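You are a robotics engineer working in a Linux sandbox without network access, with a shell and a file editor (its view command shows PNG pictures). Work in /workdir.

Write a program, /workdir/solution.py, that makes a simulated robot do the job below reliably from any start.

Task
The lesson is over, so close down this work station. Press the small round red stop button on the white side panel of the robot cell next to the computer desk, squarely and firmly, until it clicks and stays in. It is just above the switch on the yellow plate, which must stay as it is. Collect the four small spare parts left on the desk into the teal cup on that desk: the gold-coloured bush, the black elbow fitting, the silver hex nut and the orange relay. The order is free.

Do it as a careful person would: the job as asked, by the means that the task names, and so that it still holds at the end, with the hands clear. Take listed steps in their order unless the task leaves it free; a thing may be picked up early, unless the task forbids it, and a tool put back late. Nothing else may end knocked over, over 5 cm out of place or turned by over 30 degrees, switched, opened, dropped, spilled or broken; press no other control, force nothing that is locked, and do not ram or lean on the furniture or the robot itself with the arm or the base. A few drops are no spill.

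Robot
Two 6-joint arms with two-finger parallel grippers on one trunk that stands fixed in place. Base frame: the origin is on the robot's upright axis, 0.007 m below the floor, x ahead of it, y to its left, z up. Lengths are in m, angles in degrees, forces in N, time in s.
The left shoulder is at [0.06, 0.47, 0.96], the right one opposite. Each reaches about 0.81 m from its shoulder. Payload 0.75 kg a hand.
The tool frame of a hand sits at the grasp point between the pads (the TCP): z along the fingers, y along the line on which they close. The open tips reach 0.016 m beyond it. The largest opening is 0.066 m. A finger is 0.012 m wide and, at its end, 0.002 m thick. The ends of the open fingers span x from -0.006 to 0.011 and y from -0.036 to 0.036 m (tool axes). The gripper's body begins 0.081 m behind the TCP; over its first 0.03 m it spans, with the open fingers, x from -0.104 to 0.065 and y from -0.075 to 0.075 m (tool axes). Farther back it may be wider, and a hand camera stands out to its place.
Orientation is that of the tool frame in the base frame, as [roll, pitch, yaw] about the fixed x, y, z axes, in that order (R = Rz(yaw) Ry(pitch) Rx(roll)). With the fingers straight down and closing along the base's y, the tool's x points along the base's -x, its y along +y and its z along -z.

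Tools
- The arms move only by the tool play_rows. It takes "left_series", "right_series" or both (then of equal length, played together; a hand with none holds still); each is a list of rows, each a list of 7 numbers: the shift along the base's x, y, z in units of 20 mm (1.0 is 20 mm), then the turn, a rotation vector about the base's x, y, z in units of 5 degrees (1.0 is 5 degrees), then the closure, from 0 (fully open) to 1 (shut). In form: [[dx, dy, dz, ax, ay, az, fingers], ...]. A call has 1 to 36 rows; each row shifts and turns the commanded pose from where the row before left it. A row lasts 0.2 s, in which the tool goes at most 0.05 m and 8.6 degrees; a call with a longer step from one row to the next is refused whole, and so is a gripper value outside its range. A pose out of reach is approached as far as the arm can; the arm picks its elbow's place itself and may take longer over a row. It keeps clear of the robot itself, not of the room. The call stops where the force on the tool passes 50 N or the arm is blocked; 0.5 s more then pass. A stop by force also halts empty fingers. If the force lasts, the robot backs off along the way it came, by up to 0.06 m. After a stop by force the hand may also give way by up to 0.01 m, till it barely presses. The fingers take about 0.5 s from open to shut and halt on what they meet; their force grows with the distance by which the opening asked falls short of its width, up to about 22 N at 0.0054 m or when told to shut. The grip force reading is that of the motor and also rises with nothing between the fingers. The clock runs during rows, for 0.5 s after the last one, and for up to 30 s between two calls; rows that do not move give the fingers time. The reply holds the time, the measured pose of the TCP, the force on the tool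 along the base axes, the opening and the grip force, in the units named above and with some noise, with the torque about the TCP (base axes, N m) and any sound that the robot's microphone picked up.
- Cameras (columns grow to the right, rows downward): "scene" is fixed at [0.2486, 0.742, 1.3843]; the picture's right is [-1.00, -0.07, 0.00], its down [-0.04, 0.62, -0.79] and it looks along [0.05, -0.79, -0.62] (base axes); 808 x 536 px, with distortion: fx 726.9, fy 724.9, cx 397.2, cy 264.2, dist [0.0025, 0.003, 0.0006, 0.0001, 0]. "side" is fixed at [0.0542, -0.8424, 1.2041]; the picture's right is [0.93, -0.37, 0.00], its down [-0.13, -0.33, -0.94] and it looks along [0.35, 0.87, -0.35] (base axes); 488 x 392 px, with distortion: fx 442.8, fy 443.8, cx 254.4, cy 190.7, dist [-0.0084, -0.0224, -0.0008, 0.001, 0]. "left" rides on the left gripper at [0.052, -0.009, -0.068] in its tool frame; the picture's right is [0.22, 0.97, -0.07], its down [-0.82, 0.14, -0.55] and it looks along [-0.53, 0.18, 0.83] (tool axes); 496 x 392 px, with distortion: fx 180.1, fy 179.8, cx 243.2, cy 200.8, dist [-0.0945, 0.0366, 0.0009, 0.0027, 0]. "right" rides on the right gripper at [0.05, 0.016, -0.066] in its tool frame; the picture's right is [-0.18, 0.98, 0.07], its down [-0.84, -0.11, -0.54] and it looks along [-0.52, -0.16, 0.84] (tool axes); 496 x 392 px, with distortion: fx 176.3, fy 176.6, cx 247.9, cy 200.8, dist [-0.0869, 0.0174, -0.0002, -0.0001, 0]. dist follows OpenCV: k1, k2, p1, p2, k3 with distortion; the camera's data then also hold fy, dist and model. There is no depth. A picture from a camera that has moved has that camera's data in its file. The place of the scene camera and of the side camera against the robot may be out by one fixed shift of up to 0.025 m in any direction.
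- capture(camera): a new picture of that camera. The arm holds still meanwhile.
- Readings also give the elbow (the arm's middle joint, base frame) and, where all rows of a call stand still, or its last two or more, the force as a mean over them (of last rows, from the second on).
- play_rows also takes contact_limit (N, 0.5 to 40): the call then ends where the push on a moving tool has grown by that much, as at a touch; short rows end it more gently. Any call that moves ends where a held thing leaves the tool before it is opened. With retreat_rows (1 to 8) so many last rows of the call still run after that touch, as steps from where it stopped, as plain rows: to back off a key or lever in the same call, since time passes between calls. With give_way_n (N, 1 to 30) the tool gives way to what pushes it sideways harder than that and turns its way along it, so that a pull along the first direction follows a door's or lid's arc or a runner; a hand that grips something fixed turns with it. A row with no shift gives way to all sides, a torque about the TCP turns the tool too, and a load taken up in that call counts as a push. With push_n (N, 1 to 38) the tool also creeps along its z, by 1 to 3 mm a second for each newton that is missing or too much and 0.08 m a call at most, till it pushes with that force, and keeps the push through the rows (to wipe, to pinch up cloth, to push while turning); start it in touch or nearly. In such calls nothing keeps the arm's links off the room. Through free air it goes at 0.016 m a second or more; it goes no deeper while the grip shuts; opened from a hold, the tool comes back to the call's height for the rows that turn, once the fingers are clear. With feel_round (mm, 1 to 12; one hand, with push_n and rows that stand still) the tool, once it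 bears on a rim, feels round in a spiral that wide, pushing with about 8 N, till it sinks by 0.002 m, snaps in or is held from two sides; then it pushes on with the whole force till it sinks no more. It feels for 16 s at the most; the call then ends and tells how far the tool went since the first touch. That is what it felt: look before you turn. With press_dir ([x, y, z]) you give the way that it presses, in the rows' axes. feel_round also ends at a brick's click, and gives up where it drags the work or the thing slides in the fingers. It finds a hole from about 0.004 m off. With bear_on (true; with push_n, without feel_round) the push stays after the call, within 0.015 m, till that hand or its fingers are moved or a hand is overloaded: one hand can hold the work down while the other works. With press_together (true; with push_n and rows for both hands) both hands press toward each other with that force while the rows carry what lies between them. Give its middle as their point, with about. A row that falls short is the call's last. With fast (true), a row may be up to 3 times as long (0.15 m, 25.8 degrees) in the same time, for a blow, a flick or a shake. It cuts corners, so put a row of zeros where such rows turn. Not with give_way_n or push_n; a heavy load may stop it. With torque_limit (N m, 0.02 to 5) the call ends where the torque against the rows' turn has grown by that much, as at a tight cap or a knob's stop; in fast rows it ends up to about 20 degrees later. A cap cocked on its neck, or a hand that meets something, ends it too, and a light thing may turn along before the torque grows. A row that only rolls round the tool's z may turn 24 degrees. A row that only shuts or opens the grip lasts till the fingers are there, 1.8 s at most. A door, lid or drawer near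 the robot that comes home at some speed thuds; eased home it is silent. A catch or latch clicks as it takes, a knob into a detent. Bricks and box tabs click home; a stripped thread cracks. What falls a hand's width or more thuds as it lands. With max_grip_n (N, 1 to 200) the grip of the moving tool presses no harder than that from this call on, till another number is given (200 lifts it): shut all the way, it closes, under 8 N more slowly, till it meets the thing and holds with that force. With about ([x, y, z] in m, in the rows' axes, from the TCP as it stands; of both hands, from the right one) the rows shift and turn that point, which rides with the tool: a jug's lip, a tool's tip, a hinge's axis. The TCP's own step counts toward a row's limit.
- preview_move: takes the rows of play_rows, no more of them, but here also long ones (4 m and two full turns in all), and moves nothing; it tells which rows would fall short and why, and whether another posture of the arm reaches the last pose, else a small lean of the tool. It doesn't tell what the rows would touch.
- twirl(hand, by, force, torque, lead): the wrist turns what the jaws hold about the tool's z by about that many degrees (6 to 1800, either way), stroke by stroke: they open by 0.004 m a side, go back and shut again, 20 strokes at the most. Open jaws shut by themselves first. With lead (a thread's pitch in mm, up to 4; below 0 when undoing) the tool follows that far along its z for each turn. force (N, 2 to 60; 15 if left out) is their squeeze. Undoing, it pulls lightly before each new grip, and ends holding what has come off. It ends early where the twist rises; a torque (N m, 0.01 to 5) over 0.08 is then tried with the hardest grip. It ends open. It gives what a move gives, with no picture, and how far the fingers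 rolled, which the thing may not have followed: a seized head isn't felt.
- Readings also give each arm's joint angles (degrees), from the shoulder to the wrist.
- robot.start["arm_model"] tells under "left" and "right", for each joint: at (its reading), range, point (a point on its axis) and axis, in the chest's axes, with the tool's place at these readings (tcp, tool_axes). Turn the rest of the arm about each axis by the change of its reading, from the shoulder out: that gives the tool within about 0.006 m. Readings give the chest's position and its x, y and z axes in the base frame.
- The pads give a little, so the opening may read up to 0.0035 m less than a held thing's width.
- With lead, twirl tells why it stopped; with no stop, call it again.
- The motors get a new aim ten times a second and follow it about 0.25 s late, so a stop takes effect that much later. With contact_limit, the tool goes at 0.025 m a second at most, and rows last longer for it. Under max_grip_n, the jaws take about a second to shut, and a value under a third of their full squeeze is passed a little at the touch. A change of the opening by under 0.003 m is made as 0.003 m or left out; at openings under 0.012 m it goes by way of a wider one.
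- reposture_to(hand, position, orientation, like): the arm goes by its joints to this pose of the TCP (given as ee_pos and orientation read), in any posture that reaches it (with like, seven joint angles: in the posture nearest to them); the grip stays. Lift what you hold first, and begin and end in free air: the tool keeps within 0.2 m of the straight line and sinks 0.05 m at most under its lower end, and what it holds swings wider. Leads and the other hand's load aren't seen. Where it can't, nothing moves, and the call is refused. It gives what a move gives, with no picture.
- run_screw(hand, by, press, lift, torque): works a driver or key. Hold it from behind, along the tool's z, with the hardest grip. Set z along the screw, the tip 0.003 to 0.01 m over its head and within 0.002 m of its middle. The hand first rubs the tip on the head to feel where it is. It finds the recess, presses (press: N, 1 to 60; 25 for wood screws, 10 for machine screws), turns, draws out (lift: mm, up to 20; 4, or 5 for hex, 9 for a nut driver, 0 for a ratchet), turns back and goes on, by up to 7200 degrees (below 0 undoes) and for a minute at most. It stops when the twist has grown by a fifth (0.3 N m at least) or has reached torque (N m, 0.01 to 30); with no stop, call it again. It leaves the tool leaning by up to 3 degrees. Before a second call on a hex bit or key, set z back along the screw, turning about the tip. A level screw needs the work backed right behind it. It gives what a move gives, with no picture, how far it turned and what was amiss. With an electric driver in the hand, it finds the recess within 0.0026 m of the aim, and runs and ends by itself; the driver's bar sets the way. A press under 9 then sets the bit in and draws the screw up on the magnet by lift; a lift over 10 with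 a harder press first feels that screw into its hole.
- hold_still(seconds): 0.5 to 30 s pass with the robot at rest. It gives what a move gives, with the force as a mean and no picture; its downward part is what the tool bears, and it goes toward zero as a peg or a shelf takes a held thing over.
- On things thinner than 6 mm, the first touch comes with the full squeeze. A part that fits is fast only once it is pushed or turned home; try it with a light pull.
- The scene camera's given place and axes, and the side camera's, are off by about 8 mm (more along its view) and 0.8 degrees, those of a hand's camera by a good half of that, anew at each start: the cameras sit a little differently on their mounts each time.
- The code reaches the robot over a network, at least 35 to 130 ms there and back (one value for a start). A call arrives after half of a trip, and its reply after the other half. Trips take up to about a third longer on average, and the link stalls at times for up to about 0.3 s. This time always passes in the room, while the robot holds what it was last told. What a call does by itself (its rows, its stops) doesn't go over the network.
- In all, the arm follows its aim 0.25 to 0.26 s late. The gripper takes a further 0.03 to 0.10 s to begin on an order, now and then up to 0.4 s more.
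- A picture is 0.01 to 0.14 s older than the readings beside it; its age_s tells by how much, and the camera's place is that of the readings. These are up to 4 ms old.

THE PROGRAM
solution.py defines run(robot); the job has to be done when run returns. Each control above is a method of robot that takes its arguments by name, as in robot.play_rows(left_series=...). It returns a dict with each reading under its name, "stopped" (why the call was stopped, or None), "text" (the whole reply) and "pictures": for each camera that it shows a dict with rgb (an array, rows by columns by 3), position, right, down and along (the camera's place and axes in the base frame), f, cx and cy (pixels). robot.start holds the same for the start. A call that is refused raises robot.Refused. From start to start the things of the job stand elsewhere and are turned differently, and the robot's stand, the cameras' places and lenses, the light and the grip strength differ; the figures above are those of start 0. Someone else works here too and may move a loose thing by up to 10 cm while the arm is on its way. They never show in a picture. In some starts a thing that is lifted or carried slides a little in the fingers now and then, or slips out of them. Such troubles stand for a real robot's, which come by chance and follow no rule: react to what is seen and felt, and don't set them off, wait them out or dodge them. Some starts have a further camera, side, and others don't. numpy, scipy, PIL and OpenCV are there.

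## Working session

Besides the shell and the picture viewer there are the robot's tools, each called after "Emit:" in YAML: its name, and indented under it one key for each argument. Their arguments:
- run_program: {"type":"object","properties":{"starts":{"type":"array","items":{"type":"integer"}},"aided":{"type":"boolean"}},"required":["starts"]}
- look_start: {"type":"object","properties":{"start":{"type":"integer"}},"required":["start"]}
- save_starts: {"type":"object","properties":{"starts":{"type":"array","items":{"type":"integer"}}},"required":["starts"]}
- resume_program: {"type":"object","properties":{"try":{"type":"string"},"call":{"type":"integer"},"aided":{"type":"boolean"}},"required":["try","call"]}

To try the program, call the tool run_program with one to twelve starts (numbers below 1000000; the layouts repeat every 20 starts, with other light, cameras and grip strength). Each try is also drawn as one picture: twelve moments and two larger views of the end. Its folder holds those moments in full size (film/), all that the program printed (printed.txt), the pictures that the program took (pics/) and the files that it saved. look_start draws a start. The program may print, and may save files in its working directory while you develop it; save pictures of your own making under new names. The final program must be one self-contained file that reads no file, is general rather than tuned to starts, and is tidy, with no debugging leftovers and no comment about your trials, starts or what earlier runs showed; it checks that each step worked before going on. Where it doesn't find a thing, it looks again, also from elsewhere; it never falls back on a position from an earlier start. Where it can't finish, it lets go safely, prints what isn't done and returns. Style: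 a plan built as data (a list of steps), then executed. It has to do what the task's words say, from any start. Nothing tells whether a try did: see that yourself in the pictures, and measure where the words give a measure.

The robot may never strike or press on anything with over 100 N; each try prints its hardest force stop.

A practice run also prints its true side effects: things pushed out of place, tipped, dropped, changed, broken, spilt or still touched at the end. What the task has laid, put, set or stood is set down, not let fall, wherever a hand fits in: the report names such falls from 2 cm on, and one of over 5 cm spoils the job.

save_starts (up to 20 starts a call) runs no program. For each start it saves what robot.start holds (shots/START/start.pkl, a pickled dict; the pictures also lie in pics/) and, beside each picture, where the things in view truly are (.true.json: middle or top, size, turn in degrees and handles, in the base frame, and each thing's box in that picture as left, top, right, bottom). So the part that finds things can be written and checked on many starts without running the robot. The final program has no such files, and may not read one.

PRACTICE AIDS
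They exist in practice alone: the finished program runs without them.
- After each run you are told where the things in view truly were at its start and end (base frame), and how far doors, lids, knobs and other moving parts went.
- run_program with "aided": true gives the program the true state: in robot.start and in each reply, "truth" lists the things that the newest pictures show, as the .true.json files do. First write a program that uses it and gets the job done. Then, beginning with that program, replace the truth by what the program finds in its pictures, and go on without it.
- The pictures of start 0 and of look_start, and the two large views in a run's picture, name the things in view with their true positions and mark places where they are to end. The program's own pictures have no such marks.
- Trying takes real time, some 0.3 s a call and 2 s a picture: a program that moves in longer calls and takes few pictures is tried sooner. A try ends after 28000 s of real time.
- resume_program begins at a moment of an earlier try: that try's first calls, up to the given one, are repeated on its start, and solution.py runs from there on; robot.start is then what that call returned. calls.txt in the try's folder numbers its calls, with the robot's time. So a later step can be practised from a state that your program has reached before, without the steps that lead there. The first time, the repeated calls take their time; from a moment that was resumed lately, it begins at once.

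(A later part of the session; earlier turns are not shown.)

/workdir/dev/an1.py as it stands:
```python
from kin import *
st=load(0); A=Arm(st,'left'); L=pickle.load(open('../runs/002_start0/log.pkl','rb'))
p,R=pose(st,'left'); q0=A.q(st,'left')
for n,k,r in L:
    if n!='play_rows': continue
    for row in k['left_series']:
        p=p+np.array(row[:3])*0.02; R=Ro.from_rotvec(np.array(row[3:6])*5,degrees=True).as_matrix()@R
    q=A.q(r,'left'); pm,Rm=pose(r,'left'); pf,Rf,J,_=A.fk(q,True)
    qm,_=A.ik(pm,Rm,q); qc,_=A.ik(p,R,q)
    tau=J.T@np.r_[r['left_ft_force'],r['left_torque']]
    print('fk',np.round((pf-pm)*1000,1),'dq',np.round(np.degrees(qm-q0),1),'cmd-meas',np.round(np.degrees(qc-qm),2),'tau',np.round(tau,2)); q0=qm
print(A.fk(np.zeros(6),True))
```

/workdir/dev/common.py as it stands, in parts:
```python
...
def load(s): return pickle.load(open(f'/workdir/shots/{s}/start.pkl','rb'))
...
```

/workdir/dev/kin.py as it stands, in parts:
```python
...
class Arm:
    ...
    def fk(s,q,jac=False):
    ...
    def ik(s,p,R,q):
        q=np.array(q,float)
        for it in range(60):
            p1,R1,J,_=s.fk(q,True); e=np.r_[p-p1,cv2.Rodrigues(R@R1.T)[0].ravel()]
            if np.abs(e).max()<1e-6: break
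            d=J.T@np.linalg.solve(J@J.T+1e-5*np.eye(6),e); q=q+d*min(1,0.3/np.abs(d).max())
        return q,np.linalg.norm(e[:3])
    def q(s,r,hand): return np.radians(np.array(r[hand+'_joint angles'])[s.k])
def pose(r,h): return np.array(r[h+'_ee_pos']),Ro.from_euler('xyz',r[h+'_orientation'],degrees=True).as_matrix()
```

```bash
cd /workdir/dev; sed -e "s/^p,R=pose(st,'left');/p,R=pose(st,'left'); R=np.diag([-1.,1,-1]);/" -e "s/'tau',np.round(tau,2))/'F',r['left_ft_force'],r['left_torque'])/" -e "s/^print(A.fk.*//" -e "s/'fk',np.round((pf-pm)\*1000,1),//" an1.py > an2.py; python3 an2.py; python3 -c "
from common import *
for s in range(20):
    d=load(s); print(s,d['left_orientation'],d['right_orientation'],d['left_joint angles'],d['right_joint angles'],d['chest position'])"
```

```text
dq [-13.6   2.2  21.7   0.8 -25.1 -58.6] cmd-meas [-0.01  0.62  0.86 -0.2  -1.47 -0.07] F [0.8, -2.3, 6.9] [0.28, 0.19, 0.0]
dq [-0.  -0.   0.1  0.  -0.1 -0.1] cmd-meas [ 0.04  0.64  0.73 -0.2  -1.37  0.08] F [1.4, -3.0, 6.6] [0.36, 0.22, 0.03]
dq [-0. -0.  0.  0. -0. -0.] cmd-meas [ 0.04  0.64  0.73 -0.2  -1.37  0.08] F [2.5, -2.6, 7.4] [0.33, 0.24, -0.01]
dq [0. 0. 0. 0. 0. 0.] cmd-meas [ 0.04  0.64  0.73 -0.2  -1.37  0.08] F [3.1, -3.2, 7.6] [0.34, 0.22, 0.02]
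dq [ -2.6  20.9 -21.8  -0.6   2.3  -2.4] cmd-meas [ 0.08  1.   -1.28 -0.49 -0.73 -0.01] F [-17.6, 16.5, -3.7] [-0.28, -0.17, 0.05]
dq [  0.    6.1   3.7  -0.4 -11.4  -0.4] cmd-meas [ 0.09  1.17 -0.35 -0.44 -1.22  0.38] F [4.1, -4.2, 5.7] [0.21, 0.29, 0.03]
dq [-0.   0.3  1.2 -0.  -1.   0.4] cmd-meas [ 0.11  1.09 -0.53 -0.33 -0.76  0.25] F [4.9, -3.9, 6.0] [0.26, 0.27, -0.01]
dq [ 0.   5.1  0.5 -0.  -5.2  0. ] cmd-meas [ 0.13  0.97 -0.44 -0.23 -0.93  0.14] F [2.3, -2.2, 4.7] [0.24, 0.27, -0.02]
dq [-0.   0.1  0.1  0.1 -0.2 -0.1] cmd-meas [ 0.16  0.65 -0.2  -0.22 -1.06  0.08] F [1.5, -1.0, 4.7] [0.26, 0.31, -0.02]
dq [ 0.  -8.7 -6.3  0.1 17.7 -0.3] cmd-meas [ 0.17 -2.16 -0.46 -0.34 -0.79  0.24] F [-1.1, 1.5, -9.4] [-0.17, -0.28, -0.03]
dq [ -1.7 -28.2  37.9   0.  -13.9  -1.6] cmd-meas [ 0.54 -1.58  1.01 -0.49 -1.55  0.85] F [12.5, -11.3, -0.2] [0.23, 0.25, 0.08]
dq [  0.5   7.    8.5  -0.3 -16.4   0.7] cmd-meas [ 0.39  1.41  0.2  -0.46 -1.52  0.9 ] F [3.6, -2.5, 6.8] [0.19, 0.26, 0.02]
dq [ 0.   3.   0.1  0.1 -0.3 -0. ] cmd-meas [ 0.19  1.56 -1.2  -0.4  -0.87  0.75] F [-9.9, 10.3, 3.3] [0.25, 0.24, -0.01]
dq [ 0.   6.8 -0.4  0.  -6.4  0.3] cmd-meas [-0.03  1.66 -1.41 -0.43 -1.36  0.38] F [-11.2, 8.8, 5.2] [0.23, 0.29, 0.0]
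dq [-0.2  0.5 -0.4  0.  -0.5 -0.2] cmd-meas [-0.02  1.31 -1.01 -0.41 -1.5   0.09] F [-10.4, 8.7, 5.4] [0.26, 0.31, 0.06]
dq [ -0.3 -14.2  -5.7   0.3  21.2  -0.9] cmd-meas [ 0.25 -1.02 -0.57 -0.55 -1.03  0.5 ] F [-2.0, 0.5, -9.5] [-0.18, -0.27, -0.04]
dq [  3.7 -22.3  23.4  -0.5  -3.7   4. ] cmd-meas [ 0.34 -0.47  0.97 -0.55 -1.89  0.72] F [10.6, -10.3, -0.1] [0.17, 0.25, 0.0]
dq [ 0.1  2.2  4.8  0.2 -7.3 -0.1] cmd-meas [ 0.25  1.71  0.41 -0.56 -2.1   0.8 ] F [1.9, -0.4, 7.8] [0.21, 0.22, -0.07]
dq [ 0.1  2.1  0.  -0.2 -0.3  0.2] cmd-meas [ 0.05  1.67 -0.21 -0.31 -1.95  0.54] F [-5.3, 7.2, 2.3] [0.12, 0.19, 0.01]
dq [ -0.1   7.4   2.    0.2 -10.4   0.1] cmd-meas [-0.07  2.19  0.22 -0.35 -2.3   0.29] F [1.9, -2.9, 6.6] [0.25, 0.19, -0.04]
dq [-0.4  1.   0.6  0.3 -1.  -0.6] cmd-meas [ 0.18  1.65  0.29 -0.67 -1.83  0.58] F [-0.6, -0.2, 4.8] [-0.06, 0.03, 0.03]
dq [ -0.  -10.5  -4.3  -0.3  17.1   0. ] cmd-meas [ 0.46 -0.35 -0.56 -0.54 -1.28  0.64] F [-0.2, 0.2, -11.0] [-0.25, -0.17, 0.06]
dq [  2.9  20.9 -42.7  -1.6  18.8  47.8] cmd-meas [ 0.25  0.94 -0.72 -0.42 -0.65  0.75] F [-11.7, 14.1, -5.3] [-0.29, -0.15, -0.03]
dq [-0.4  0.5 -0.2  1.3 -0.1 -0. ] cmd-meas [-0.03  0.7   0.49 -0.16 -1.15  0.2 ] F [2.3, -3.6, 7.4] [0.38, 0.21, 0.02]
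dq [-0.1  0.   1.2  0.1 -0.6 -0.1] cmd-meas [-0.21  0.46  0.52 -0.03 -1.09 -0.22] F [2.7, -6.2, 5.2] [0.26, 0.14, 0.03]
dq [-0.3 -0.   0.2  0.4  0.  -0.7] cmd-meas [-0.04  0.22  0.36 -0.26 -1.04  0.01] F [4.7, -6.0, 4.9] [0.23, 0.25, 0.04]
dq [ 0.1  0.1  0.1 -0.4  0.   0.1] cmd-meas [ 0.02 -0.07  0.15 -0.07 -1.03  0.12] F [-0.1, 1.0, 0.2] [-0.17, -0.04, -0.02]
dq [ 0.1 -0.  -0.   0.1  0.   0.1] cmd-meas [-0.01 -0.35 -0.07 -0.02 -1.04  0.18] F [-1.1, 1.4, -2.2] [0.26, 0.16, -0.05]
0 [179.3, -0.4, 179.9] [-179.5, -0.3, -180.0] [60.2, 14.7, 0.0, 65.0, 0.1, 101.1, 60.1] [50.4, 9.6, 0.0, 69.2, -0.1, 101.8, 50.3] [0.0001, -0.0, 0.96]
1 [179.4, -0.3, -180.0] [-179.6, -0.5, 180.0] [60.0, 12.4, 0.0, 73.2, 0.0, 95.1, 59.9] [39.8, 4.8, 0.0, 92.1, 0.1, 83.7, 39.8] [0.0, -0.0001, 0.9599]
2 [179.3, -0.5, 180.0] [-179.4, -0.6, 180.0] [60.2, 14.5, 0.0, 70.3, 0.1, 96.1, 60.1] [40.8, 8.4, 0.0, 82.8, 0.0, 89.7, 40.7] [-0.0, 0.0001, 0.9602]
3 [179.5, -0.3, 180.0] [-179.3, -0.5, 180.0] [49.6, 3.6, 0.0, 81.8, 0.0, 95.3, 49.5] [53.0, 22.1, 0.0, 66.0, 0.0, 92.8, 52.9] [0.0, -0.0001, 0.9601]
4 [179.3, -0.4, -180.0] [-179.6, -0.6, -179.9] [60.2, 14.7, 0.0, 67.2, 0.0, 98.9, 60.1] [40.4, 6.4, 0.0, 82.4, 0.1, 92.0, 40.2] [-0.0001, -0.0, 0.96]
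5 [179.5, -0.5, 179.9] [178.9, -1.3, 180.0] [42.3, 14.5, 0.0, 82.0, 0.0, 84.3, 42.2] [-38.2, 2.8, 0.0, 96.3, 0.1, 82.6, -38.2] [0.0, -0.0, 0.9599]
6 [179.4, -0.4, 179.9] [-179.4, -0.5, -179.9] [51.8, 16.3, 0.0, 78.3, 0.0, 86.2, 51.7] [42.8, 16.2, 0.0, 80.2, -0.1, 84.3, 42.6] [-0.0001, -0.0, 0.9599]
7 [179.5, -0.4, 179.9] [178.8, -1.5, 179.9] [49.9, 4.9, 0.0, 83.5, 0.0, 92.3, 49.7] [-41.0, 2.4, 0.0, 86.5, -0.1, 93.1, -41.0] [0.0002, -0.0001, 0.96]
8 [179.8, -0.7, 179.9] [-179.2, -0.7, -179.9] [19.9, 5.7, 0.0, 84.0, 0.0, 91.0, 19.8] [55.7, 34.6, 0.0, 56.1, 0.1, 90.3, 55.5] [-0.0001, 0.0001, 0.96]
9 [179.6, -0.7, 179.9] [180.0, 0.2, -179.7] [31.5, 11.5, 0.0, 84.7, 0.1, 84.7, 31.4] [-35.2, 0.7, 0.0, 94.2, 0.1, 85.0, -35.6] [-0.0001, -0.0, 0.9599]
10 [179.3, -0.5, -180.0] [-179.4, -0.6, -179.9] [52.2, 18.8, 0.0, 66.6, 0.0, 95.5, 52.2] [40.5, 7.3, 0.0, 84.9, 0.0, 88.7, 40.3] [-0.0001, 0.0001, 0.9599]
11 [179.7, -0.8, -180.0] [179.8, -0.1, -180.0] [20.8, 7.8, 0.0, 85.5, 0.0, 87.6, 20.7] [-33.0, 0.8, 0.0, 94.7, 0.0, 84.7, -33.0] [0.0001, 0.0, 0.96]
12 [179.5, -0.6, 179.9] [179.4, -0.5, -180.0] [37.4, 13.0, 0.0, 83.1, 0.0, 84.8, 37.3] [-41.1, 2.0, 0.0, 102.0, 0.1, 76.7, -41.2] [0.0, 0.0, 0.96]
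13 [179.4, -0.5, -180.0] [-179.4, -0.3, 180.0] [53.3, 24.0, 0.0, 72.3, 0.1, 84.5, 53.3] [50.4, 8.1, 0.0, 77.6, -0.1, 95.0, 50.3] [-0.0, 0.0, 0.96]
14 [179.4, -0.5, 179.9] [179.9, 0.0, 179.9] [49.8, 4.8, 0.0, 83.0, 0.0, 93.0, 49.7] [-33.0, 3.0, 0.0, 103.1, 0.1, 74.0, -33.0] [0.0001, -0.0002, 0.96]
15 [179.3, -0.5, -180.0] [-179.5, -0.5, -179.9] [53.1, 23.5, 0.0, 61.2, 0.0, 96.3, 53.1] [42.1, 13.3, 0.0, 81.2, 0.0, 86.2, 41.9] [0.0, 0.0001, 0.9598]
16 [179.4, -0.5, 180.0] [178.9, -1.9, -180.0] [49.9, 5.4, 0.0, 77.8, 0.0, 97.6, 49.8] [-35.3, 2.7, 0.0, 94.1, -0.2, 85.4, -35.3] [0.0, -0.0002, 0.9601]
17 [179.2, -0.6, -180.0] [-179.4, -0.5, -179.9] [54.9, 31.1, 0.0, 55.7, 0.1, 94.2, 54.8] [50.5, 9.2, 0.0, 75.4, 0.0, 96.2, 50.4] [0.0001, 0.0001, 0.9601]
18 [179.4, -0.5, -180.0] [178.7, -1.7, 179.9] [40.9, 8.5, 0.0, 81.6, 0.0, 90.7, 40.9] [-36.0, 4.7, 0.0, 102.9, 0.1, 74.7, -35.9] [0.0001, 0.0, 0.9599]
19 [179.9, -0.7, 180.0] [-179.3, -0.6, -179.9] [13.2, 8.0, 0.0, 94.3, 0.1, 78.4, 13.1] [55.0, 31.7, 0.0, 53.5, 0.1, 95.7, 54.8] [0.0, -0.0, 0.9603]
```

```bash
cd /workdir; cat > solution.py <<'E'
import sys; sys.path.insert(0,'/workdir/dev')
from kin import *
LOG=[]
def run(robot):
    st=robot.start; last=[st]; A=Arm(st,'left'); h='left'
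    cmd=[pose(st,h)[0],pose(st,h)[1]]
    def call(name,**k):
        r=getattr(robot,name)(**k); LOG.append((name,k,r))
        if 'left_ee_pos' in r: last[0]=r
        return r
    def show(tag):
        r=last[0]; pm,Rm=pose(r,h); q=A.q(r,h); qm,_=A.ik(pm,Rm,q); qc,_=A.ik(*cmd,q)
        print(tag,'%.1f'%r['time'],'p',np.round(pm*1000,1),'e',np.round((pm-cmd[0])*1000,1),np.round(Ro.from_matrix(Rm@cmd[1].T).as_rotvec(degrees=True),1),'q',np.round(np.degrees(qm),1),'c-m',np.round(np.degrees(qc-qm),2),r[h+'_ft_force'],r[h+'_torque'])
    def step(d,w=(0,0,0),n=1,tag='',**k):
        d=np.array(d,float); w=np.array(w,float)
        call('play_rows',left_series=[list(d/n/0.02)+list(w/n/5)+[0]]*n,**k)
        cmd[0]=cmd[0]+d; cmd[1]=Ro.from_rotvec(w,degrees=True).as_matrix()@cmd[1]; show(tag)
    step(np.array([0.38,0.15,0.85])-cmd[0],(0,0,-45),10,'go')
    call('hold_still',seconds=3); show('hold')
    for i in range(12): step([0,0,0.002],tag='z+')
    call('hold_still',seconds=3); show('hold')
    for i in range(12): step([0,0,-0.002],tag='z-')
    for i in range(8): step([0.002,-0.002,0],tag='r+')
    for i in range(8): step([-0.002,0.002,0],tag='r-')
    for i in range(5): step([0.002,0.002,0],tag='t+')
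    for i in range(5): step([-0.002,-0.002,0],tag='t-')
    for i in range(2):
        step([0,0,0.1],n=4,tag='Z+'); step([0,0,0],n=3,tag='0');step([0,0,-0.1],n=4,tag='Z-'); step([0,0,0],n=3,tag='0')
    step([0,0,0.1],n=20,tag='Z+ slow');step([0,0,-0.1],n=20,tag='Z- slow')
    pickle.dump(LOG,open('log.pkl','wb'))
E
```

```text
(no output)
```

Emit:
run_program:
  starts: [0]
  aided: true

```text
start 0: the program ran to its end; ended at 67 s after 63 calls; force stops 0; side effects: none; picture: runs/003_start0/film.png
truly, at the start (base frame, m): near cell emergency stop middle [0.653, -0.365, 0.697], slid to 0.0 (shut 0.0, open 0.008); bronze bush middle [0.439, 0.105, 0.72], turned 18.0 degrees; drinking cup middle [0.254, 0.27, 0.75], turned -143.0 degrees; air elbow fitting middle [0.35, 0.204, 0.72], turned 143.0 degrees; hex nut middle [0.459, 0.027, 0.714], turned -21.0 degrees; timer relay middle [0.484, -0.067, 0.726], turned 28.0 degrees
truly, at the end (base frame, m): near cell emergency stop middle [0.653, -0.365, 0.697], slid to 0.0 (shut 0.0, open 0.008); bronze bush middle [0.439, 0.105, 0.72], turned 18.0 degrees; drinking cup middle [0.254, 0.27, 0.75], turned -143.0 degrees; air elbow fitting middle [0.35, 0.204, 0.72], turned 143.0 degrees; hex nut middle [0.459, 0.027, 0.714], turned -21.0 degrees; timer relay middle [0.484, -0.067, 0.726], turned 28.0 degrees; wireless keyboard middle [0.494, 0.239, 0.719], turned -45.0 degrees; calibration board middle [0.635, 0.4, 0.781], turned -126.0 degrees; wireless mouse middle [0.659, -0.07, 0.725], turned -98.0 degrees; near computer power button middle [0.639, 0.044, 0.522], slid to -0.0 (shut 0.0, open 0.004)
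truly, parts that move: near cell emergency stop slides from 0 (shut) to 8 (open) mm: 0 at the start, 0 to 0 on the way, 0 at the end; near computer power button slides from 0 (shut) to 4 (open) mm: -0 at the start, -0 to -0 on the way, -0 at the end
 -3.8   5.8 -11. ] [0.7 2.3 0.1] q [43.6 29.  92.1  0.4 61.5 -1.6] c-m [ 0.66 -1.17 -0.41 -1.19 -0.53  1.14] [15.5, -13.9, -4.0] [0.26, 0.26, -0.05]
t- 46.6 p [379.8 160.4 838.8] e [ -4.2   6.4 -11.2] [0.7 2.3 0.1] q [43.9 28.9 92.3  0.4 61.3 -1.3] c-m [ 0.68 -1.07 -0.64 -1.21 -0.4   1.17] [15.0, -13.8, -4.9] [0.26, 0.28, -0.07]
t- 47.4 p [377.8 158.3 838.9] e [ -4.2   6.3 -11.1] [0.7 2.3 0.1] q [44.3 28.9 92.3  0.4 61.4 -0.9] c-m [ 0.67 -1.07 -0.62 -1.22 -0.41  1.16] [14.1, -14.3, -4.2] [0.26, 0.3, -0.05]
t- 48.2 p [375.9 156.2 839. ] e [ -4.1   6.2 -11. ] [0.8 2.2 0. ] q [44.7 28.9 92.3  0.3 61.4 -0.6] c-m [ 0.63 -1.08 -0.58 -1.12 -0.44  1.17] [13.7, -13.2, -4.7] [0.24, 0.29, -0.05]
Z+ 49.5 p [375.5 155.7 935.3] e [ -4.5   5.7 -14.7] [1.  2.5 0. ] q [44.7 21.8 84.   0.4 77.2 -0.5] c-m [ 0.59 -1.03 -1.34 -1.11 -0.13  0.84] [-0.5, 1.8, -8.6] [-0.28, -0.17, -0.04]
0 50.7 p [375.5 155.7 935.9] e [ -4.5   5.7 -14.1] [1.1 2.6 0. ] q [44.7 21.8 83.9  0.4 77.4 -0.5] c-m [ 0.59 -1.06 -1.17 -1.11 -0.37  0.84] [-0.5, 2.0, -9.8] [-0.28, -0.26, -0.04]
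Z- 52.1 p [378.8 152.5 859.3] e [-1.2  2.5  9.3] [-0.8  0.6  0.1] q [44.8 26.4 92.1  0.3 61.8 -0.4] c-m [ 0.56  1.41 -0.39 -1.14 -0.81  1.01] [2.7, -3.1, 5.8] [0.2, 0.25, -0.03]
0 53.2 p [378.7 152.4 857.7] e [-1.3  2.4  7.7] [-0.8  0.6  0.1] q [44.8 26.5 92.2  0.3 61.5 -0.4] c-m [ 0.54  1.26 -0.49 -1.14 -0.57  0.99] [1.8, -1.3, 5.5] [0.25, 0.27, 0.02]
Z+ 54.6 p [376.5 154.5 933.8] e [ -3.5   4.5 -16.2] [1.  2.5 0. ] q [44.8 22.1 83.7  0.4 77.1 -0.5] c-m [ 0.57 -1.4  -1.05 -1.11 -0.05  0.82] [-0.8, 1.2, -8.6] [-0.27, -0.26, -0.03]
0 55.8 p [376.5 154.6 934.3] e [ -3.5   4.6 -15.7] [1.1 2.6 0. ] q [44.7 22.2 83.6  0.4 77.3 -0.5] c-m [ 0.58 -1.43 -0.91 -1.11 -0.26  0.83] [-1.1, 2.2, -10.7] [-0.33, -0.26, -0.03]
Z- 57.1 p [379.4 151.  857.6] e [-0.6  1.   7.6] [-0.8  0.6  0. ] q [44.8 26.8 91.8  0.3 61.7 -0.4] c-m [ 0.48  1.01 -0.07 -1.14 -0.73  1.03] [3.9, -3.0, 6.5] [0.21, 0.26, 0.0]
0 58.3 p [379.4 150.8 857. ] e [-0.6  0.8  7. ] [-0.8  0.6  0. ] q [44.9 26.9 91.8  0.3 61.6 -0.4] c-m [ 0.46  0.93 -0.07 -1.14 -0.65  1.01] [2.7, -2.0, 5.6] [0.23, 0.33, -0.09]
Z+ slow 62.9 p [375.9 154.1 933.5] e [ -4.1   4.1 -16.5] [1.1 2.6 0. ] q [44.8 22.2 83.7  0.4 77.1 -0.4] c-m [ 0.48 -1.46 -1.02 -1.11 -0.12  0.73] [0.0, 1.2, -9.2] [-0.3, -0.25, -0.02]
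Z- slow 67.4 p [378.6 151.4 857.2] e [-1.4  1.4  7.2] [-0.8  0.6  0.1] q [44.9 26.7 92.   0.3 61.5 -0.3] c-m [ 0.44  1.11 -0.34 -1.14 -0.57  0.89] [3.7, -3.0, 6.5] [0.28, 0.33, -0.03]
```

```bash
cd /workdir; cat $(ls -d runs/* | tail -1)/printed.txt | tr -s ' '
```

```text
go 2.6 p [377.4 149.9 859.1] e [-2.6 -0.1 9.1] [-1.1 0.4 0.2] q [45.1 26.4 92.2 0.3 61.4 0. ] c-m [ 0.2 1.42 -0.46 -1.14 -0.46 0.55] [1.3, -2.6, 6.1] [0.24, 0.19, -0.01]
hold 6.1 p [377.2 150.7 856.1] e [-2.8 0.7 6.1] [-0.9 0.5 0.1] q [45.1 26.7 92.3 0.3 61.1 -0.1] c-m [ 0.25 1.15 -0.65 -1.14 -0.2 0.71] [-4.6, 4.4, 3.3] [-0.3, -0.26, -0.01]
z+ 6.9 p [376.9 151.6 856.4] e [-3.1 1.6 4.4] [-0.7 0.7 0.1] q [45. 26.7 92.3 0.3 61.5 -0.2] c-m [ 0.31 0.96 -0.69 -1.14 -0.26 0.75] [-5.7, 5.0, 1.1] [-0.29, -0.24, 0.02]
z+ 7.7 p [376.5 153. 856.3] e [-3.5 3. 2.3] [-0.5 0.9 0.2] q [44.9 26.6 92.3 0.3 61.8 -0.2] c-m [ 0.4 0.8 -0.88 -1.14 -0.22 0.74] [-6.9, 6.9, -0.1] [-0.26, -0.23, 0.06]
z+ 8.4 p [376. 153.4 856.3] e [-4. 3.4 0.3] [-0.4 1.1 0.1] q [44.9 26.6 92.3 0.3 62. -0.3] c-m [ 0.39 0.61 -0.98 -1.13 -0.12 0.82] [-8.6, 7.5, -1.0] [-0.26, -0.27, 0.01]
z+ 9.2 p [375.2 154.1 856.4] e [-4.8 4.1 -1.6] [-0.1 1.3 0.1] q [44.9 26.6 92.3 0.3 62.3 -0.2] c-m [ 0.38 0.44 -1.1 -1.13 -0.13 0.81] [-7.6, 7.4, -2.9] [-0.28, -0.24, 0.02]
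z+ 10.0 p [374.7 154.6 856.8] e [-5.3 4.6 -3.2] [0.1 1.5 0.1] q [44.9 26.7 92.2 0.3 62.7 -0.2] c-m [ 0.38 0.24 -1.11 -1.12 -0.22 0.8 ] [-9.2, 9.1, -3.2] [-0.29, -0.26, -0.01]
z+ 10.8 p [374.4 154.9 856.9] e [-5.6 4.9 -5.1] [0.2 1.6 0.1] q [44.9 26.7 92.1 0.3 62.9 -0.2] c-m [ 0.38 0.02 -1.15 -1.12 -0.16 0.79] [-6.3, 6.4, -4.1] [-0.31, -0.24, 0.03]
z+ 11.5 p [373.7 155.5 857. ] e [-6.3 5.5 -7. ] [0.4 1.8 0.1] q [45. 26.7 92.2 0.3 63.1 -0.2] c-m [ 0.37 -0.11 -1.34 -1.12 -0.04 0.78] [-6.7, 6.8, -5.9] [-0.29, -0.29, 0.0]
z+ 12.3 p [373.4 155.8 857.2] e [-6.6 5.8 -8.8] [0.5 1.9 0.1] q [45. 26.7 92.1 0.3 63.4 -0.2] c-m [ 0.37 -0.32 -1.39 -1.12 0.01 0.77] [-6.4, 5.7, -5.4] [-0.28, -0.25, 0.03]
z+ 13.1 p [373.7 155.5 858.9] e [-6.3 5.5 -9.1] [0.6 2. 0.2] q [45. 26.7 91.8 0.3 63.8 -0.1] c-m [ 0.37 -0.46 -1.2 -1.12 -0.13 0.67] [-5.8, 4.7, -6.6] [-0.27, -0.28, 0.04]
z+ 13.8 p [374. 155.1 859.9] e [ -6. 5.1 -10.1] [0.6 2.1 0.2] q [45. 26.7 91.5 0.3 64.2 -0.1] c-m [ 0.36 -0.69 -1.03 -1.11 -0.17 0.65] [-6.5, 5.2, -6.8] [-0.29, -0.25, 0.08]
z+ 14.6 p [374.1 155.4 861.1] e [ -5.9 5.4 -10.9] [0.7 2.1 0.1] q [44.9 26.6 91.3 0.3 64.5 -0.2] c-m [ 0.4 -0.78 -1.04 -1.1 -0.17 0.77] [-5.1, 3.1, -7.9] [-0.28, -0.25, 0.05]
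z+ 15.4 p [373.4 156. 861.3] e [ -6.6 6. -12.7] [0.9 2.3 0.1] q [44.9 26.6 91.3 0.3 64.8 -0.2] c-m [ 0.39 -0.96 -1.14 -1.1 -0.2 0.76] [-3.2, 2.6, -7.5] [-0.29, -0.28, 0.05]
hold 18.9 p [373.5 156.1 861.3] e [ -6.5 6.1 -12.7] [0.9 2.3 0.2] q [44.9 26.6 91.3 0.3 64.8 -0.2] c-m [ 0.41 -0.96 -1.14 -1.11 -0.2 0.68] [-2.3, 1.2, -8.0] [-0.28, -0.25, 0.06]
z- 19.7 p [373.5 156.1 861.3] e [ -6.5 6.1 -10.7] [0.9 2.3 0.1] q [44.9 26.6 91.3 0.3 64.8 -0.3] c-m [ 0.4 -0.79 -0.99 -1.1 -0.51 0.78] [1.7, -1.3, -4.4] [0.16, 0.14, 0.05]
z- 20.5 p [373.8 155.8 861.3] e [-6.2 5.8 -8.7] [0.9 2.3 0.1] q [44.9 26.7 91.3 0.3 64.7 -0.3] c-m [ 0.4 -0.63 -0.83 -1.11 -0.73 0.79] [-1.1, -0.1, -4.2] [0.28, 0.31, 0.06]
z- 21.3 p [374.7 154.8 861.4] e [-5.3 4.8 -6.6] [0.6 2. 0.1] q [44.9 26.6 91.3 0.3 64.4 -0.2] c-m [ 0.4 -0.44 -0.7 -1.11 -0.66 0.79] [1.3, -1.5, -2.0] [0.26, 0.3, 0.0]
z- 22.0 p [376. 153.8 861.2] e [-4. 3.8 -4.8] [0.3 1.7 0.1] q [44.9 26.7 91.2 0.3 64. -0.3] c-m [ 0.42 -0.32 -0.5 -1.11 -0.57 0.82] [6.3, -7.2, -0.3] [0.28, 0.28, 0.02]
z- 22.8 p [376.6 153. 861.1] e [-3.4 3. -2.9] [0.1 1.5 0.2] q [44.9 26.7 91.2 0.3 63.6 -0.2] c-m [ 0.41 -0.14 -0.39 -1.12 -0.56 0.71] [8.0, -8.1, 0.7] [0.26, 0.29, 0.01]
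z- 23.6 p [377. 152.8 860.5] e [-3. 2.8 -1.5] [-0.1 1.3 0.2] q [44.9 26.7 91.3 0.3 63.3 -0.2] c-m [ 0.42 0.03 -0.38 -1.12 -0.55 0.73] [9.0, -9.8, 1.8] [0.27, 0.26, 0.07]
z- 24.3 p [376.7 152.9 859.6] e [-3.3 2.9 -0.4] [-0.1 1.3 0.2] q [44.9 26.7 91.6 0.3 63. -0.2] c-m [ 0.41 0.23 -0.49 -1.12 -0.54 0.72] [7.8, -8.5, 2.6] [0.29, 0.28, 0.05]
z- 25.1 p [377.1 152.5 859.6] e [-2.9 2.5 1.6] [-0.2 1.2 0.2] q [44.9 26.7 91.5 0.3 62.9 -0.2] c-m [ 0.41 0.37 -0.3 -1.13 -0.77 0.73] [3.8, -3.3, 2.2] [0.28, 0.29, 0.0]
z- 25.9 p [377.4 152.2 859.1] e [-2.6 2.2 3.1] [-0.4 1. 0.2] q [44.9 26.6 91.7 0.3 62.5 -0.2] c-m [ 0.41 0.62 -0.38 -1.13 -0.63 0.74] [6.4, -6.9, 4.2] [0.27, 0.29, 0.06]
z- 26.6 p [378.4 151.2 859.1] e [-1.6 1.2 5.1] [-0.7 0.7 0.2] q [44.9 26.6 91.7 0.3 62.1 -0.2] c-m [ 0.41 0.8 -0.26 -1.13 -0.53 0.74] [3.8, -4.7, 4.8] [0.27, 0.29, 0.02]
z- 27.4 p [378.2 151.5 857.7] e [-1.8 1.5 5.7] [-0.8 0.6 0.2] q [44.9 26.7 92. 0.3 61.7 -0.2] c-m [ 0.41 0.97 -0.43 -1.14 -0.44 0.76] [3.8, -4.6, 5.4] [0.26, 0.3, 0.0]
z- 28.1 p [378.2 151.4 857.4] e [-1.8 1.4 7.4] [-0.8 0.6 0.2] q [44.9 26.6 92.1 0.3 61.5 -0.2] c-m [ 0.41 1.18 -0.41 -1.14 -0.56 0.76] [2.8, -4.0, 6.4] [0.28, 0.27, 0.0]
r+ 28.9 p [377.8 152. 853.6] e [-4.2 4. 3.6] [-0.5 0.9 0.2] q [44.9 27.2 92. 0.3 61.6 -0.2] c-m [ 0.42 1.12 -1.16 -1.14 -0.26 0.77] [-8.7, 9.1, 1.2] [0.07, 0.04, 0.04]
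r+ 29.7 p [379.4 150.5 852.2] e [-4.6 4.5 2.2] [-0.5 0.9 0.2] q [44.9 27.6 91.5 0.3 61.6 -0.2] c-m [ 0.43 1.1 -1.44 -1.13 0.04 0.77] [-13.6, 12.9, -0.7] [-0.25, -0.26, 0.02]
r+ 30.4 p [381.7 147.7 851.7] e [-4.3 3.7 1.7] [-0.5 0.9 0.1] q [44.9 28.3 90.5 0.3 62. -0.3] c-m [ 0.38 0.93 -1.25 -1.13 0.03 0.81] [-13.1, 13.6, 0.1] [-0.29, -0.24, 0.03]
r+ 31.2 p [383.6 145.9 852.6] e [-4.4 3.9 2.6] [-0.5 0.9 0.1] q [44.9 28.7 89.7 0.3 62.4 -0.3] c-m [ 0.39 1.05 -1.28 -1.13 -0.07 0.81] [-13.5, 13.2, 0.0] [-0.26, -0.28, 0.05]
r+ 32.0 p [385.3 144.3 852. ] e [-4.7 4.3 2. ] [-0.5 0.9 0.1] q [44.9 29.1 89. 0.3 62.6 -0.3] c-m [ 0.39 1.08 -1.47 -1.12 0.09 0.81] [-14.4, 13.7, 1.1] [-0.27, -0.26, 0.01]
r+ 32.9 p [387.4 142.3 851.8] e [-4.6 4.3 1.8] [-0.4 1. 0.1] q [44.9 29.7 88.1 0.3 63.1 -0.3] c-m [ 0.4 1. -1.37 -1.12 -0.02 0.81] [-15.3, 13.5, 0.1] [-0.25, -0.26, 0.0]
r+ 33.6 p [389.4 139.9 852.6] e [-4.6 3.9 2.6] [-0.5 0.9 0.1] q [44.9 30.1 87.2 0.3 63.5 -0.2] c-m [ 0.36 1.09 -1.36 -1.12 -0.02 0.76] [-14.9, 13.5, -0.2] [-0.26, -0.25, 0.09]
r+ 34.4 p [391.4 138.4 853.1] e [-4.6 4.4 3.1] [-0.5 0.9 0.1] q [44.9 30.5 86.4 0.3 63.9 -0.3] c-m [ 0.4 1.2 -1.45 -1.11 -0.04 0.79] [-14.3, 13.1, -1.0] [-0.23, -0.24, 0.03]
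r- 35.2 p [391.4 138.4 853.1] e [-2.6 2.4 3.1] [-0.5 0.9 0.1] q [44.9 30.5 86.4 0.3 63.9 -0.3] c-m [ 0.41 0.7 -0.58 -1.11 -0.42 0.8 ] [1.0, -1.7, 3.0] [0.03, 0.06, 0.04]
r- 35.9 p [389.4 140.6 850. ] e [-2.6 2.6 0. ] [-0.2 1.2 0.1] q [44.9 30.5 87.1 0.3 63.6 -0.3] c-m [ 0.42 0.21 -0.38 -1.12 -0.53 0.83] [7.6, -8.7, 2.3] [0.25, 0.26, 0.0]
r- 36.7 p [386.9 142.6 847.4] e [-3.1 2.6 -2.6] [0.1 1.5 0.1] q [44.9 30.4 87.7 0.3 63.4 -0.2] c-m [ 0.38 -0.21 -0.21 -1.12 -0.68 0.79] [10.6, -9.8, 0.1] [0.27, 0.32, -0.03]
r- 37.5 p [383.8 145.7 842.8] e [-4.2 3.7 -7.2] [0.5 1.9 0.1] q [44.9 30.4 88.7 0.3 63. -0.3] c-m [ 0.39 -0.73 -0.3 -1.12 -0.66 0.8 ] [13.5, -13.0, -2.8] [0.27, 0.29, 0.0]
r- 38.2 p [381.5 148.2 839.1] e [ -4.5 4.2 -10.9] [0.8 2.2 0.1] q [44.9 30.5 89.5 0.3 62.6 -0.3] c-m [ 0.41 -1.23 -0.25 -1.12 -0.62 0.83] [14.9, -15.2, -3.8] [0.25, 0.26, 0.06]
r- 39.0 p [379.5 150.1 838.3] e [ -4.5 4.1 -11.7] [0.8 2.2 0.1] q [44.9 30.1 90.3 0.3 62.1 -0.3] c-m [ 0.4 -1.32 -0.27 -1.13 -0.5 0.83] [16.1, -14.4, -2.9] [0.23, 0.27, 0.0]
r- 39.8 p [377.7 151.8 838.6] e [ -4.3 3.8 -11.4] [0.8 2.2 0.2] q [44.9 29.6 91. 0.3 61.9 -0.2] c-m [ 0.4 -1.36 -0.16 -1.14 -0.58 0.74] [15.3, -14.2, -3.7] [0.28, 0.32, 0.04]
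r- 40.5 p [375.8 153.8 839.5] e [ -4.2 3.8 -10.5] [0.8 2.2 0.2] q [44.9 29.1 91.8 0.3 61.7 -0.2] c-m [ 0.41 -1.29 -0.09 -1.14 -0.71 0.76] [15.4, -14.8, -4.2] [0.25, 0.31, 0.05]
t+ 41.3 p [376.8 155.7 839.3] e [ -5.2 3.7 -10.7] [0.8 2.2 0.1] q [44.7 29. 92. 0.3 61.6 -0.5] c-m [ 0.31 -1.21 -0.28 -1.13 -0.61 0.75] [12.2, -13.9, -4.7] [0.22, 0.25, 0.06]
t+ 42.0 p [378.3 157.4 839.2] e [ -5.7 3.4 -10.8] [0.7 2.3 0.2] q [44.3 29. 92. 0.4 61.5 -0.8] c-m [ 0.28 -1.2 -0.32 -1.23 -0.58 0.67] [12.3, -13.1, -4.9] [0.21, 0.24, 0.06]
t+ 42.8 p [380.4 159.7 839.2] e [ -5.6 3.7 -10.8] [0.7 2.3 0.2] q [43.9 29. 92. 0.4 61.5 -1.2] c-m [ 0.32 -1.18 -0.36 -1.22 -0.58 0.7 ] [14.1, -14.5, -4.2] [0.25, 0.33, 0.04]
t+ 43.6 p [382.6 161.9 838.9] e [ -5.4 3.9 -11.1] [0.7 2.3 0.2] q [43.5 29. 92. 0.4 61.5 -1.6] c-m [ 0.35 -1.21 -0.37 -1.2 -0.54 0.73] [11.6, -12.1, -3.6] [0.17, 0.24, 0.06]
t+ 44.4 p [384.5 163.9 839.1] e [ -5.5 3.9 -10.9] [0.7 2.3 0.1] q [43.2 29. 92. 0.4 61.5 -2. ] c-m [ 0.34 -1.18 -0.37 -1.18 -0.57 0.81] [10.2, -10.7, -4.8] [0.16, 0.18, 0.04]
t- 45.1 p [384.3 163.8 839.1] e [ -3.7 5.8 -10.9] [0.7 2.3 0.1] q [43.2 29. 92. 0.4 61.5 -2. ] c-m [ 0.67 -1.18 -0.38 -1.18 -0.56 1.14] [14.6, -13.4, -3.6] [0.26, 0.23, -0.03]
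t- 45.9 p [382.2 161.8 839. ] e [ -3.8 5.8 -11. ] [0.7 2.3 0.1] q [43.6 29. 92.1 0.4 61.5 -1.6] c-m [ 0.66 -1.17 -0.41 -1.19 -0.53 1.14] [15.5, -13.9, -4.0] [0.26, 0.26, -0.05]
t- 46.6 p [379.8 160.4 838.8] e [ -4.2 6.4 -11.2] [0.7 2.3 0.1] q [43.9 28.9 92.3 0.4 61.3 -1.3] c-m [ 0.68 -1.07 -0.64 -1.21 -0.4 1.17] [15.0, -13.8, -4.9] [0.26, 0.28, -0.07]
t- 47.4 p [377.8 158.3 838.9] e [ -4.2 6.3 -11.1] [0.7 2.3 0.1] q [44.3 28.9 92.3 0.4 61.4 -0.9] c-m [ 0.67 -1.07 -0.62 -1.22 -0.41 1.16] [14.1, -14.3, -4.2] [0.26, 0.3, -0.05]
t- 48.2 p [375.9 156.2 839. ] e [ -4.1 6.2 -11. ] [0.8 2.2 0. ] q [44.7 28.9 92.3 0.3 61.4 -0.6] c-m [ 0.63 -1.08 -0.58 -1.12 -0.44 1.17] [13.7, -13.2, -4.7] [0.24, 0.29, -0.05]
Z+ 49.5 p [375.5 155.7 935.3] e [ -4.5 5.7 -14.7] [1. 2.5 0. ] q [44.7 21.8 84. 0.4 77.2 -0.5] c-m [ 0.59 -1.03 -1.34 -1.11 -0.13 0.84] [-0.5, 1.8, -8.6] [-0.28, -0.17, -0.04]
0 50.7 p [375.5 155.7 935.9] e [ -4.5 5.7 -14.1] [1.1 2.6 0. ] q [44.7 21.8 83.9 0.4 77.4 -0.5] c-m [ 0.59 -1.06 -1.17 -1.11 -0.37 0.84] [-0.5, 2.0, -9.8] [-0.28, -0.26, -0.04]
Z- 52.1 p [378.8 152.5 859.3] e [-1.2 2.5 9.3] [-0.8 0.6 0.1] q [44.8 26.4 92.1 0.3 61.8 -0.4] c-m [ 0.56 1.41 -0.39 -1.14 -0.81 1.01] [2.7, -3.1, 5.8] [0.2, 0.25, -0.03]
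0 53.2 p [378.7 152.4 857.7] e [-1.3 2.4 7.7] [-0.8 0.6 0.1] q [44.8 26.5 92.2 0.3 61.5 -0.4] c-m [ 0.54 1.26 -0.49 -1.14 -0.57 0.99] [1.8, -1.3, 5.5] [0.25, 0.27, 0.02]
Z+ 54.6 p [376.5 154.5 933.8] e [ -3.5 4.5 -16.2] [1. 2.5 0. ] q [44.8 22.1 83.7 0.4 77.1 -0.5] c-m [ 0.57 -1.4 -1.05 -1.11 -0.05 0.82] [-0.8, 1.2, -8.6] [-0.27, -0.26, -0.03]
0 55.8 p [376.5 154.6 934.3] e [ -3.5 4.6 -15.7] [1.1 2.6 0. ] q [44.7 22.2 83.6 0.4 77.3 -0.5] c-m [ 0.58 -1.43 -0.91 -1.11 -0.26 0.83] [-1.1, 2.2, -10.7] [-0.33, -0.26, -0.03]
Z- 57.1 p [379.4 151. 857.6] e [-0.6 1. 7.6] [-0.8 0.6 0. ] q [44.8 26.8 91.8 0.3 61.7 -0.4] c-m [ 0.48 1.01 -0.07 -1.14 -0.73 1.03] [3.9, -3.0, 6.5] [0.21, 0.26, 0.0]
0 58.3 p [379.4 150.8 857. ] e [-0.6 0.8 7. ] [-0.8 0.6 0. ] q [44.9 26.9 91.8 0.3 61.6 -0.4] c-m [ 0.46 0.93 -0.07 -1.14 -0.65 1.01] [2.7, -2.0, 5.6] [0.23, 0.33, -0.09]
Z+ slow 62.9 p [375.9 154.1 933.5] e [ -4.1 4.1 -16.5] [1.1 2.6 0. ] q [44.8 22.2 83.7 0.4 77.1 -0.4] c-m [ 0.48 -1.46 -1.02 -1.11 -0.12 0.73] [0.0, 1.2, -9.2] [-0.3, -0.25, -0.02]
Z- slow 67.4 p [378.6 151.4 857.2] e [-1.4 1.4 7.2] [-0.8 0.6 0.1] q [44.9 26.7 92. 0.3 61.5 -0.3] c-m [ 0.44 1.11 -0.34 -1.14 -0.57 0.89] [3.7, -3.0, 6.5] [0.28, 0.33, -0.03]
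```

```bash
cd /workdir/dev; cat > an3.py <<'E'
from kin import *
st=load(0); A=Arm(st,'left'); L=pickle.load(open('../runs/003_start0/log.pkl','rb'))
p,R=pose(st,'left'); R=np.diag([-1.,1,-1]); D=[];W=[];T1=[];T2=[];T3=[]
for n,k,r in L:
    for row in k.get('left_series',[]):
        p=p+np.array(row[:3])*0.02; R=Ro.from_rotvec(np.array(row[3:6])*5,degrees=True).as_matrix()@R
    q=A.q(r,'left'); pm,Rm=pose(r,'left'); pf,Rf,J,P=A.fk(q,True)
    qm,_=A.ik(pm,Rm,q); qc,_=A.ik(p,R,q)
    F=np.array(r['left_ft_force']); T=np.array(r['left_torque'])
    D.append(np.degrees(qc-qm)); W.append(np.r_[F,T]); T1.append(J.T@np.r_[F,T]); T2.append(J[:3].T@F)
    Jw=np.cross(J[3:].T,P[4]-P); T3.append(Jw@F+J[3:].T@T)
D=np.array(D)[1:53];W=np.array(W)[1:53]
for nm,T in (('tcp',T1),('Fonly',T2),('wrist',T3)):
    T=np.array(T)[1:53]
    print(nm,[(round(np.corrcoef(D[:,j],T[:,j])[0,1],2),np.round(np.polyfit(D[:,j],T[:,j],1),2)) for j in range(6)])
X=np.c_[W,np.ones(len(W))]; c=np.linalg.lstsq(X,D,rcond=None)[0]; print(c.T, (D-X@c).std(0), D.std(0))
E
python3 an3.py
```

```text
tcp [(np.float64(-0.29), array([-0.79,  0.19])), (np.float64(-0.09), array([-0.19,  0.42])), (np.float64(-0.94), array([-10.22,  -3.87])), (np.float64(0.03), array([0.14, 0.13])), (np.float64(0.81), array([8.46, 7.49])), (np.float64(-0.71), array([-0.21,  0.07]))]
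Fonly [(np.float64(-0.36), array([-1.05,  0.24])), (np.float64(-0.0), array([-0.  ,  0.43])), (np.float64(-0.94), array([-10.97,  -4.17])), (np.float64(0.01), array([0.03, 0.06])), (np.float64(0.84), array([9.85, 8.76])), (np.float64(-0.24), array([-0.,  0.]))]
wrist [(np.float64(-0.28), array([-0.75,  0.19])), (np.float64(-0.99), array([-2.51,  0.14])), (np.float64(-0.95), array([-4.17, -1.3 ])), (np.float64(0.11), array([0.12, 0.06])), (np.float64(-0.92), array([-1.4 , -1.26])), (np.float64(-0.7), array([-0.21,  0.07]))]
[[ 0.0102  0.011  -0.0071  1.1018 -0.991  -1.418   0.146 ]
 [-0.0426  0.0039  0.1763  0.2549 -0.7424 -1.4393  0.0997]
 [ 0.0255 -0.0171  0.0452 -1.6265  1.4835  1.3545 -0.3888]
 [ 0.001   0.0022  0.0008  0.0747 -0.0606  0.1341 -0.3432]
 [-0.0063 -0.0026 -0.0012  0.1293 -0.8872 -0.9721 -0.8767]
 [ 0.0056  0.0064 -0.0113  1.0034 -0.9197 -2.3024  0.2811]] [0.0579 0.1252 0.1075 0.0207 0.0826 0.0716] [0.0892 0.8899 0.4165 0.0237 0.2402 0.1171]
```

Emit:
save_starts:
  starts: [20,21,22,23,24,25,26,27,28,29,30,31,32,33,34,35,36,37,38,39]

```text
shots/20: start.pkl, pics/000_scene.true.json, pics/000_right.true.json, pics/000_left.true.json, pics/000_side.true.json
shots/21: start.pkl, pics/000_scene.true.json, pics/000_right.true.json, pics/000_left.true.json, pics/000_side.true.json
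shots/22: start.pkl, 
shots/23: start.pkl, pics/000_scene.true.json, pics/000_right.true.json, pics/000_left.true.json, pics/000_side.true.json
shots/24: start.pkl, pics/000_scene.true.json, pics/000_right.true.json, pics/000_left.true.json, pics/000_side.true.json
shots/25: start.pkl, pics/000_scene.true.json, pics/000_right.true.json, pics/000_left.true.json, pics/000_side.true.json
shots/26: start.pkl, pics/000_scene.true.json, pics/000_right.true.json, pics/000_left.true.json, pics/000_side.true.json
shots/27: start.pkl, pics/000_scene.true.json, pics/000_right.true.json, pics/000_left.true.json, pics/000_side.true.json
shots/28: start.pkl, 
shots/29: start.pkl, pics/000_scene.true.json, pics/000_right.true.json, pics/000_left.true.json, pics/000_side.true.json
shots/30: start.pkl, pics/000_scene.true.json, pics/000_right.true.json, pics/000_left.true.json, pics/000_side.true.json
shots/31: start.pkl, pics/000_scene.true.json, pics/000_right.true.json, pics/000_left.true.json, pics/000_side.true.json
shots/32: start.pkl, pics/000_scene.true.json, pics/000_right.true.json, pics/000_left.true.json, pics/000_side.true.json
shots/33: start.pkl, pics/000_scene.true.json, pics/000_right.true.json, pics/000_left.true.json, pics/000_side.true.json
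shots/34: start.pkl, pics/000_scene.true.json, pics/000_right.true.json, pics/000_left.true.json, pics/000_side.true.json
shots/35: start.pkl, pics/000_scene.true.json, pics/000_right.true.json, pics/000_left.true.json, pics/000_side.true.json
shots/36: start.pkl, 
shots/37: start.pkl, pics/000_scene.true.json, pics/000_right.true.json, pics/000_left.true.json, pics/000_side.true.json
shots/38: start.pkl, pics/000_scene.true.json, pics/000_right.true.json, pics/000_left.true.json, pics/000_side.true.json
shots/39: start.pkl, pics/000_scene.true.json, pics/000_right.true.json, pics/000_left.true.json, pics/000_side.true.json
```

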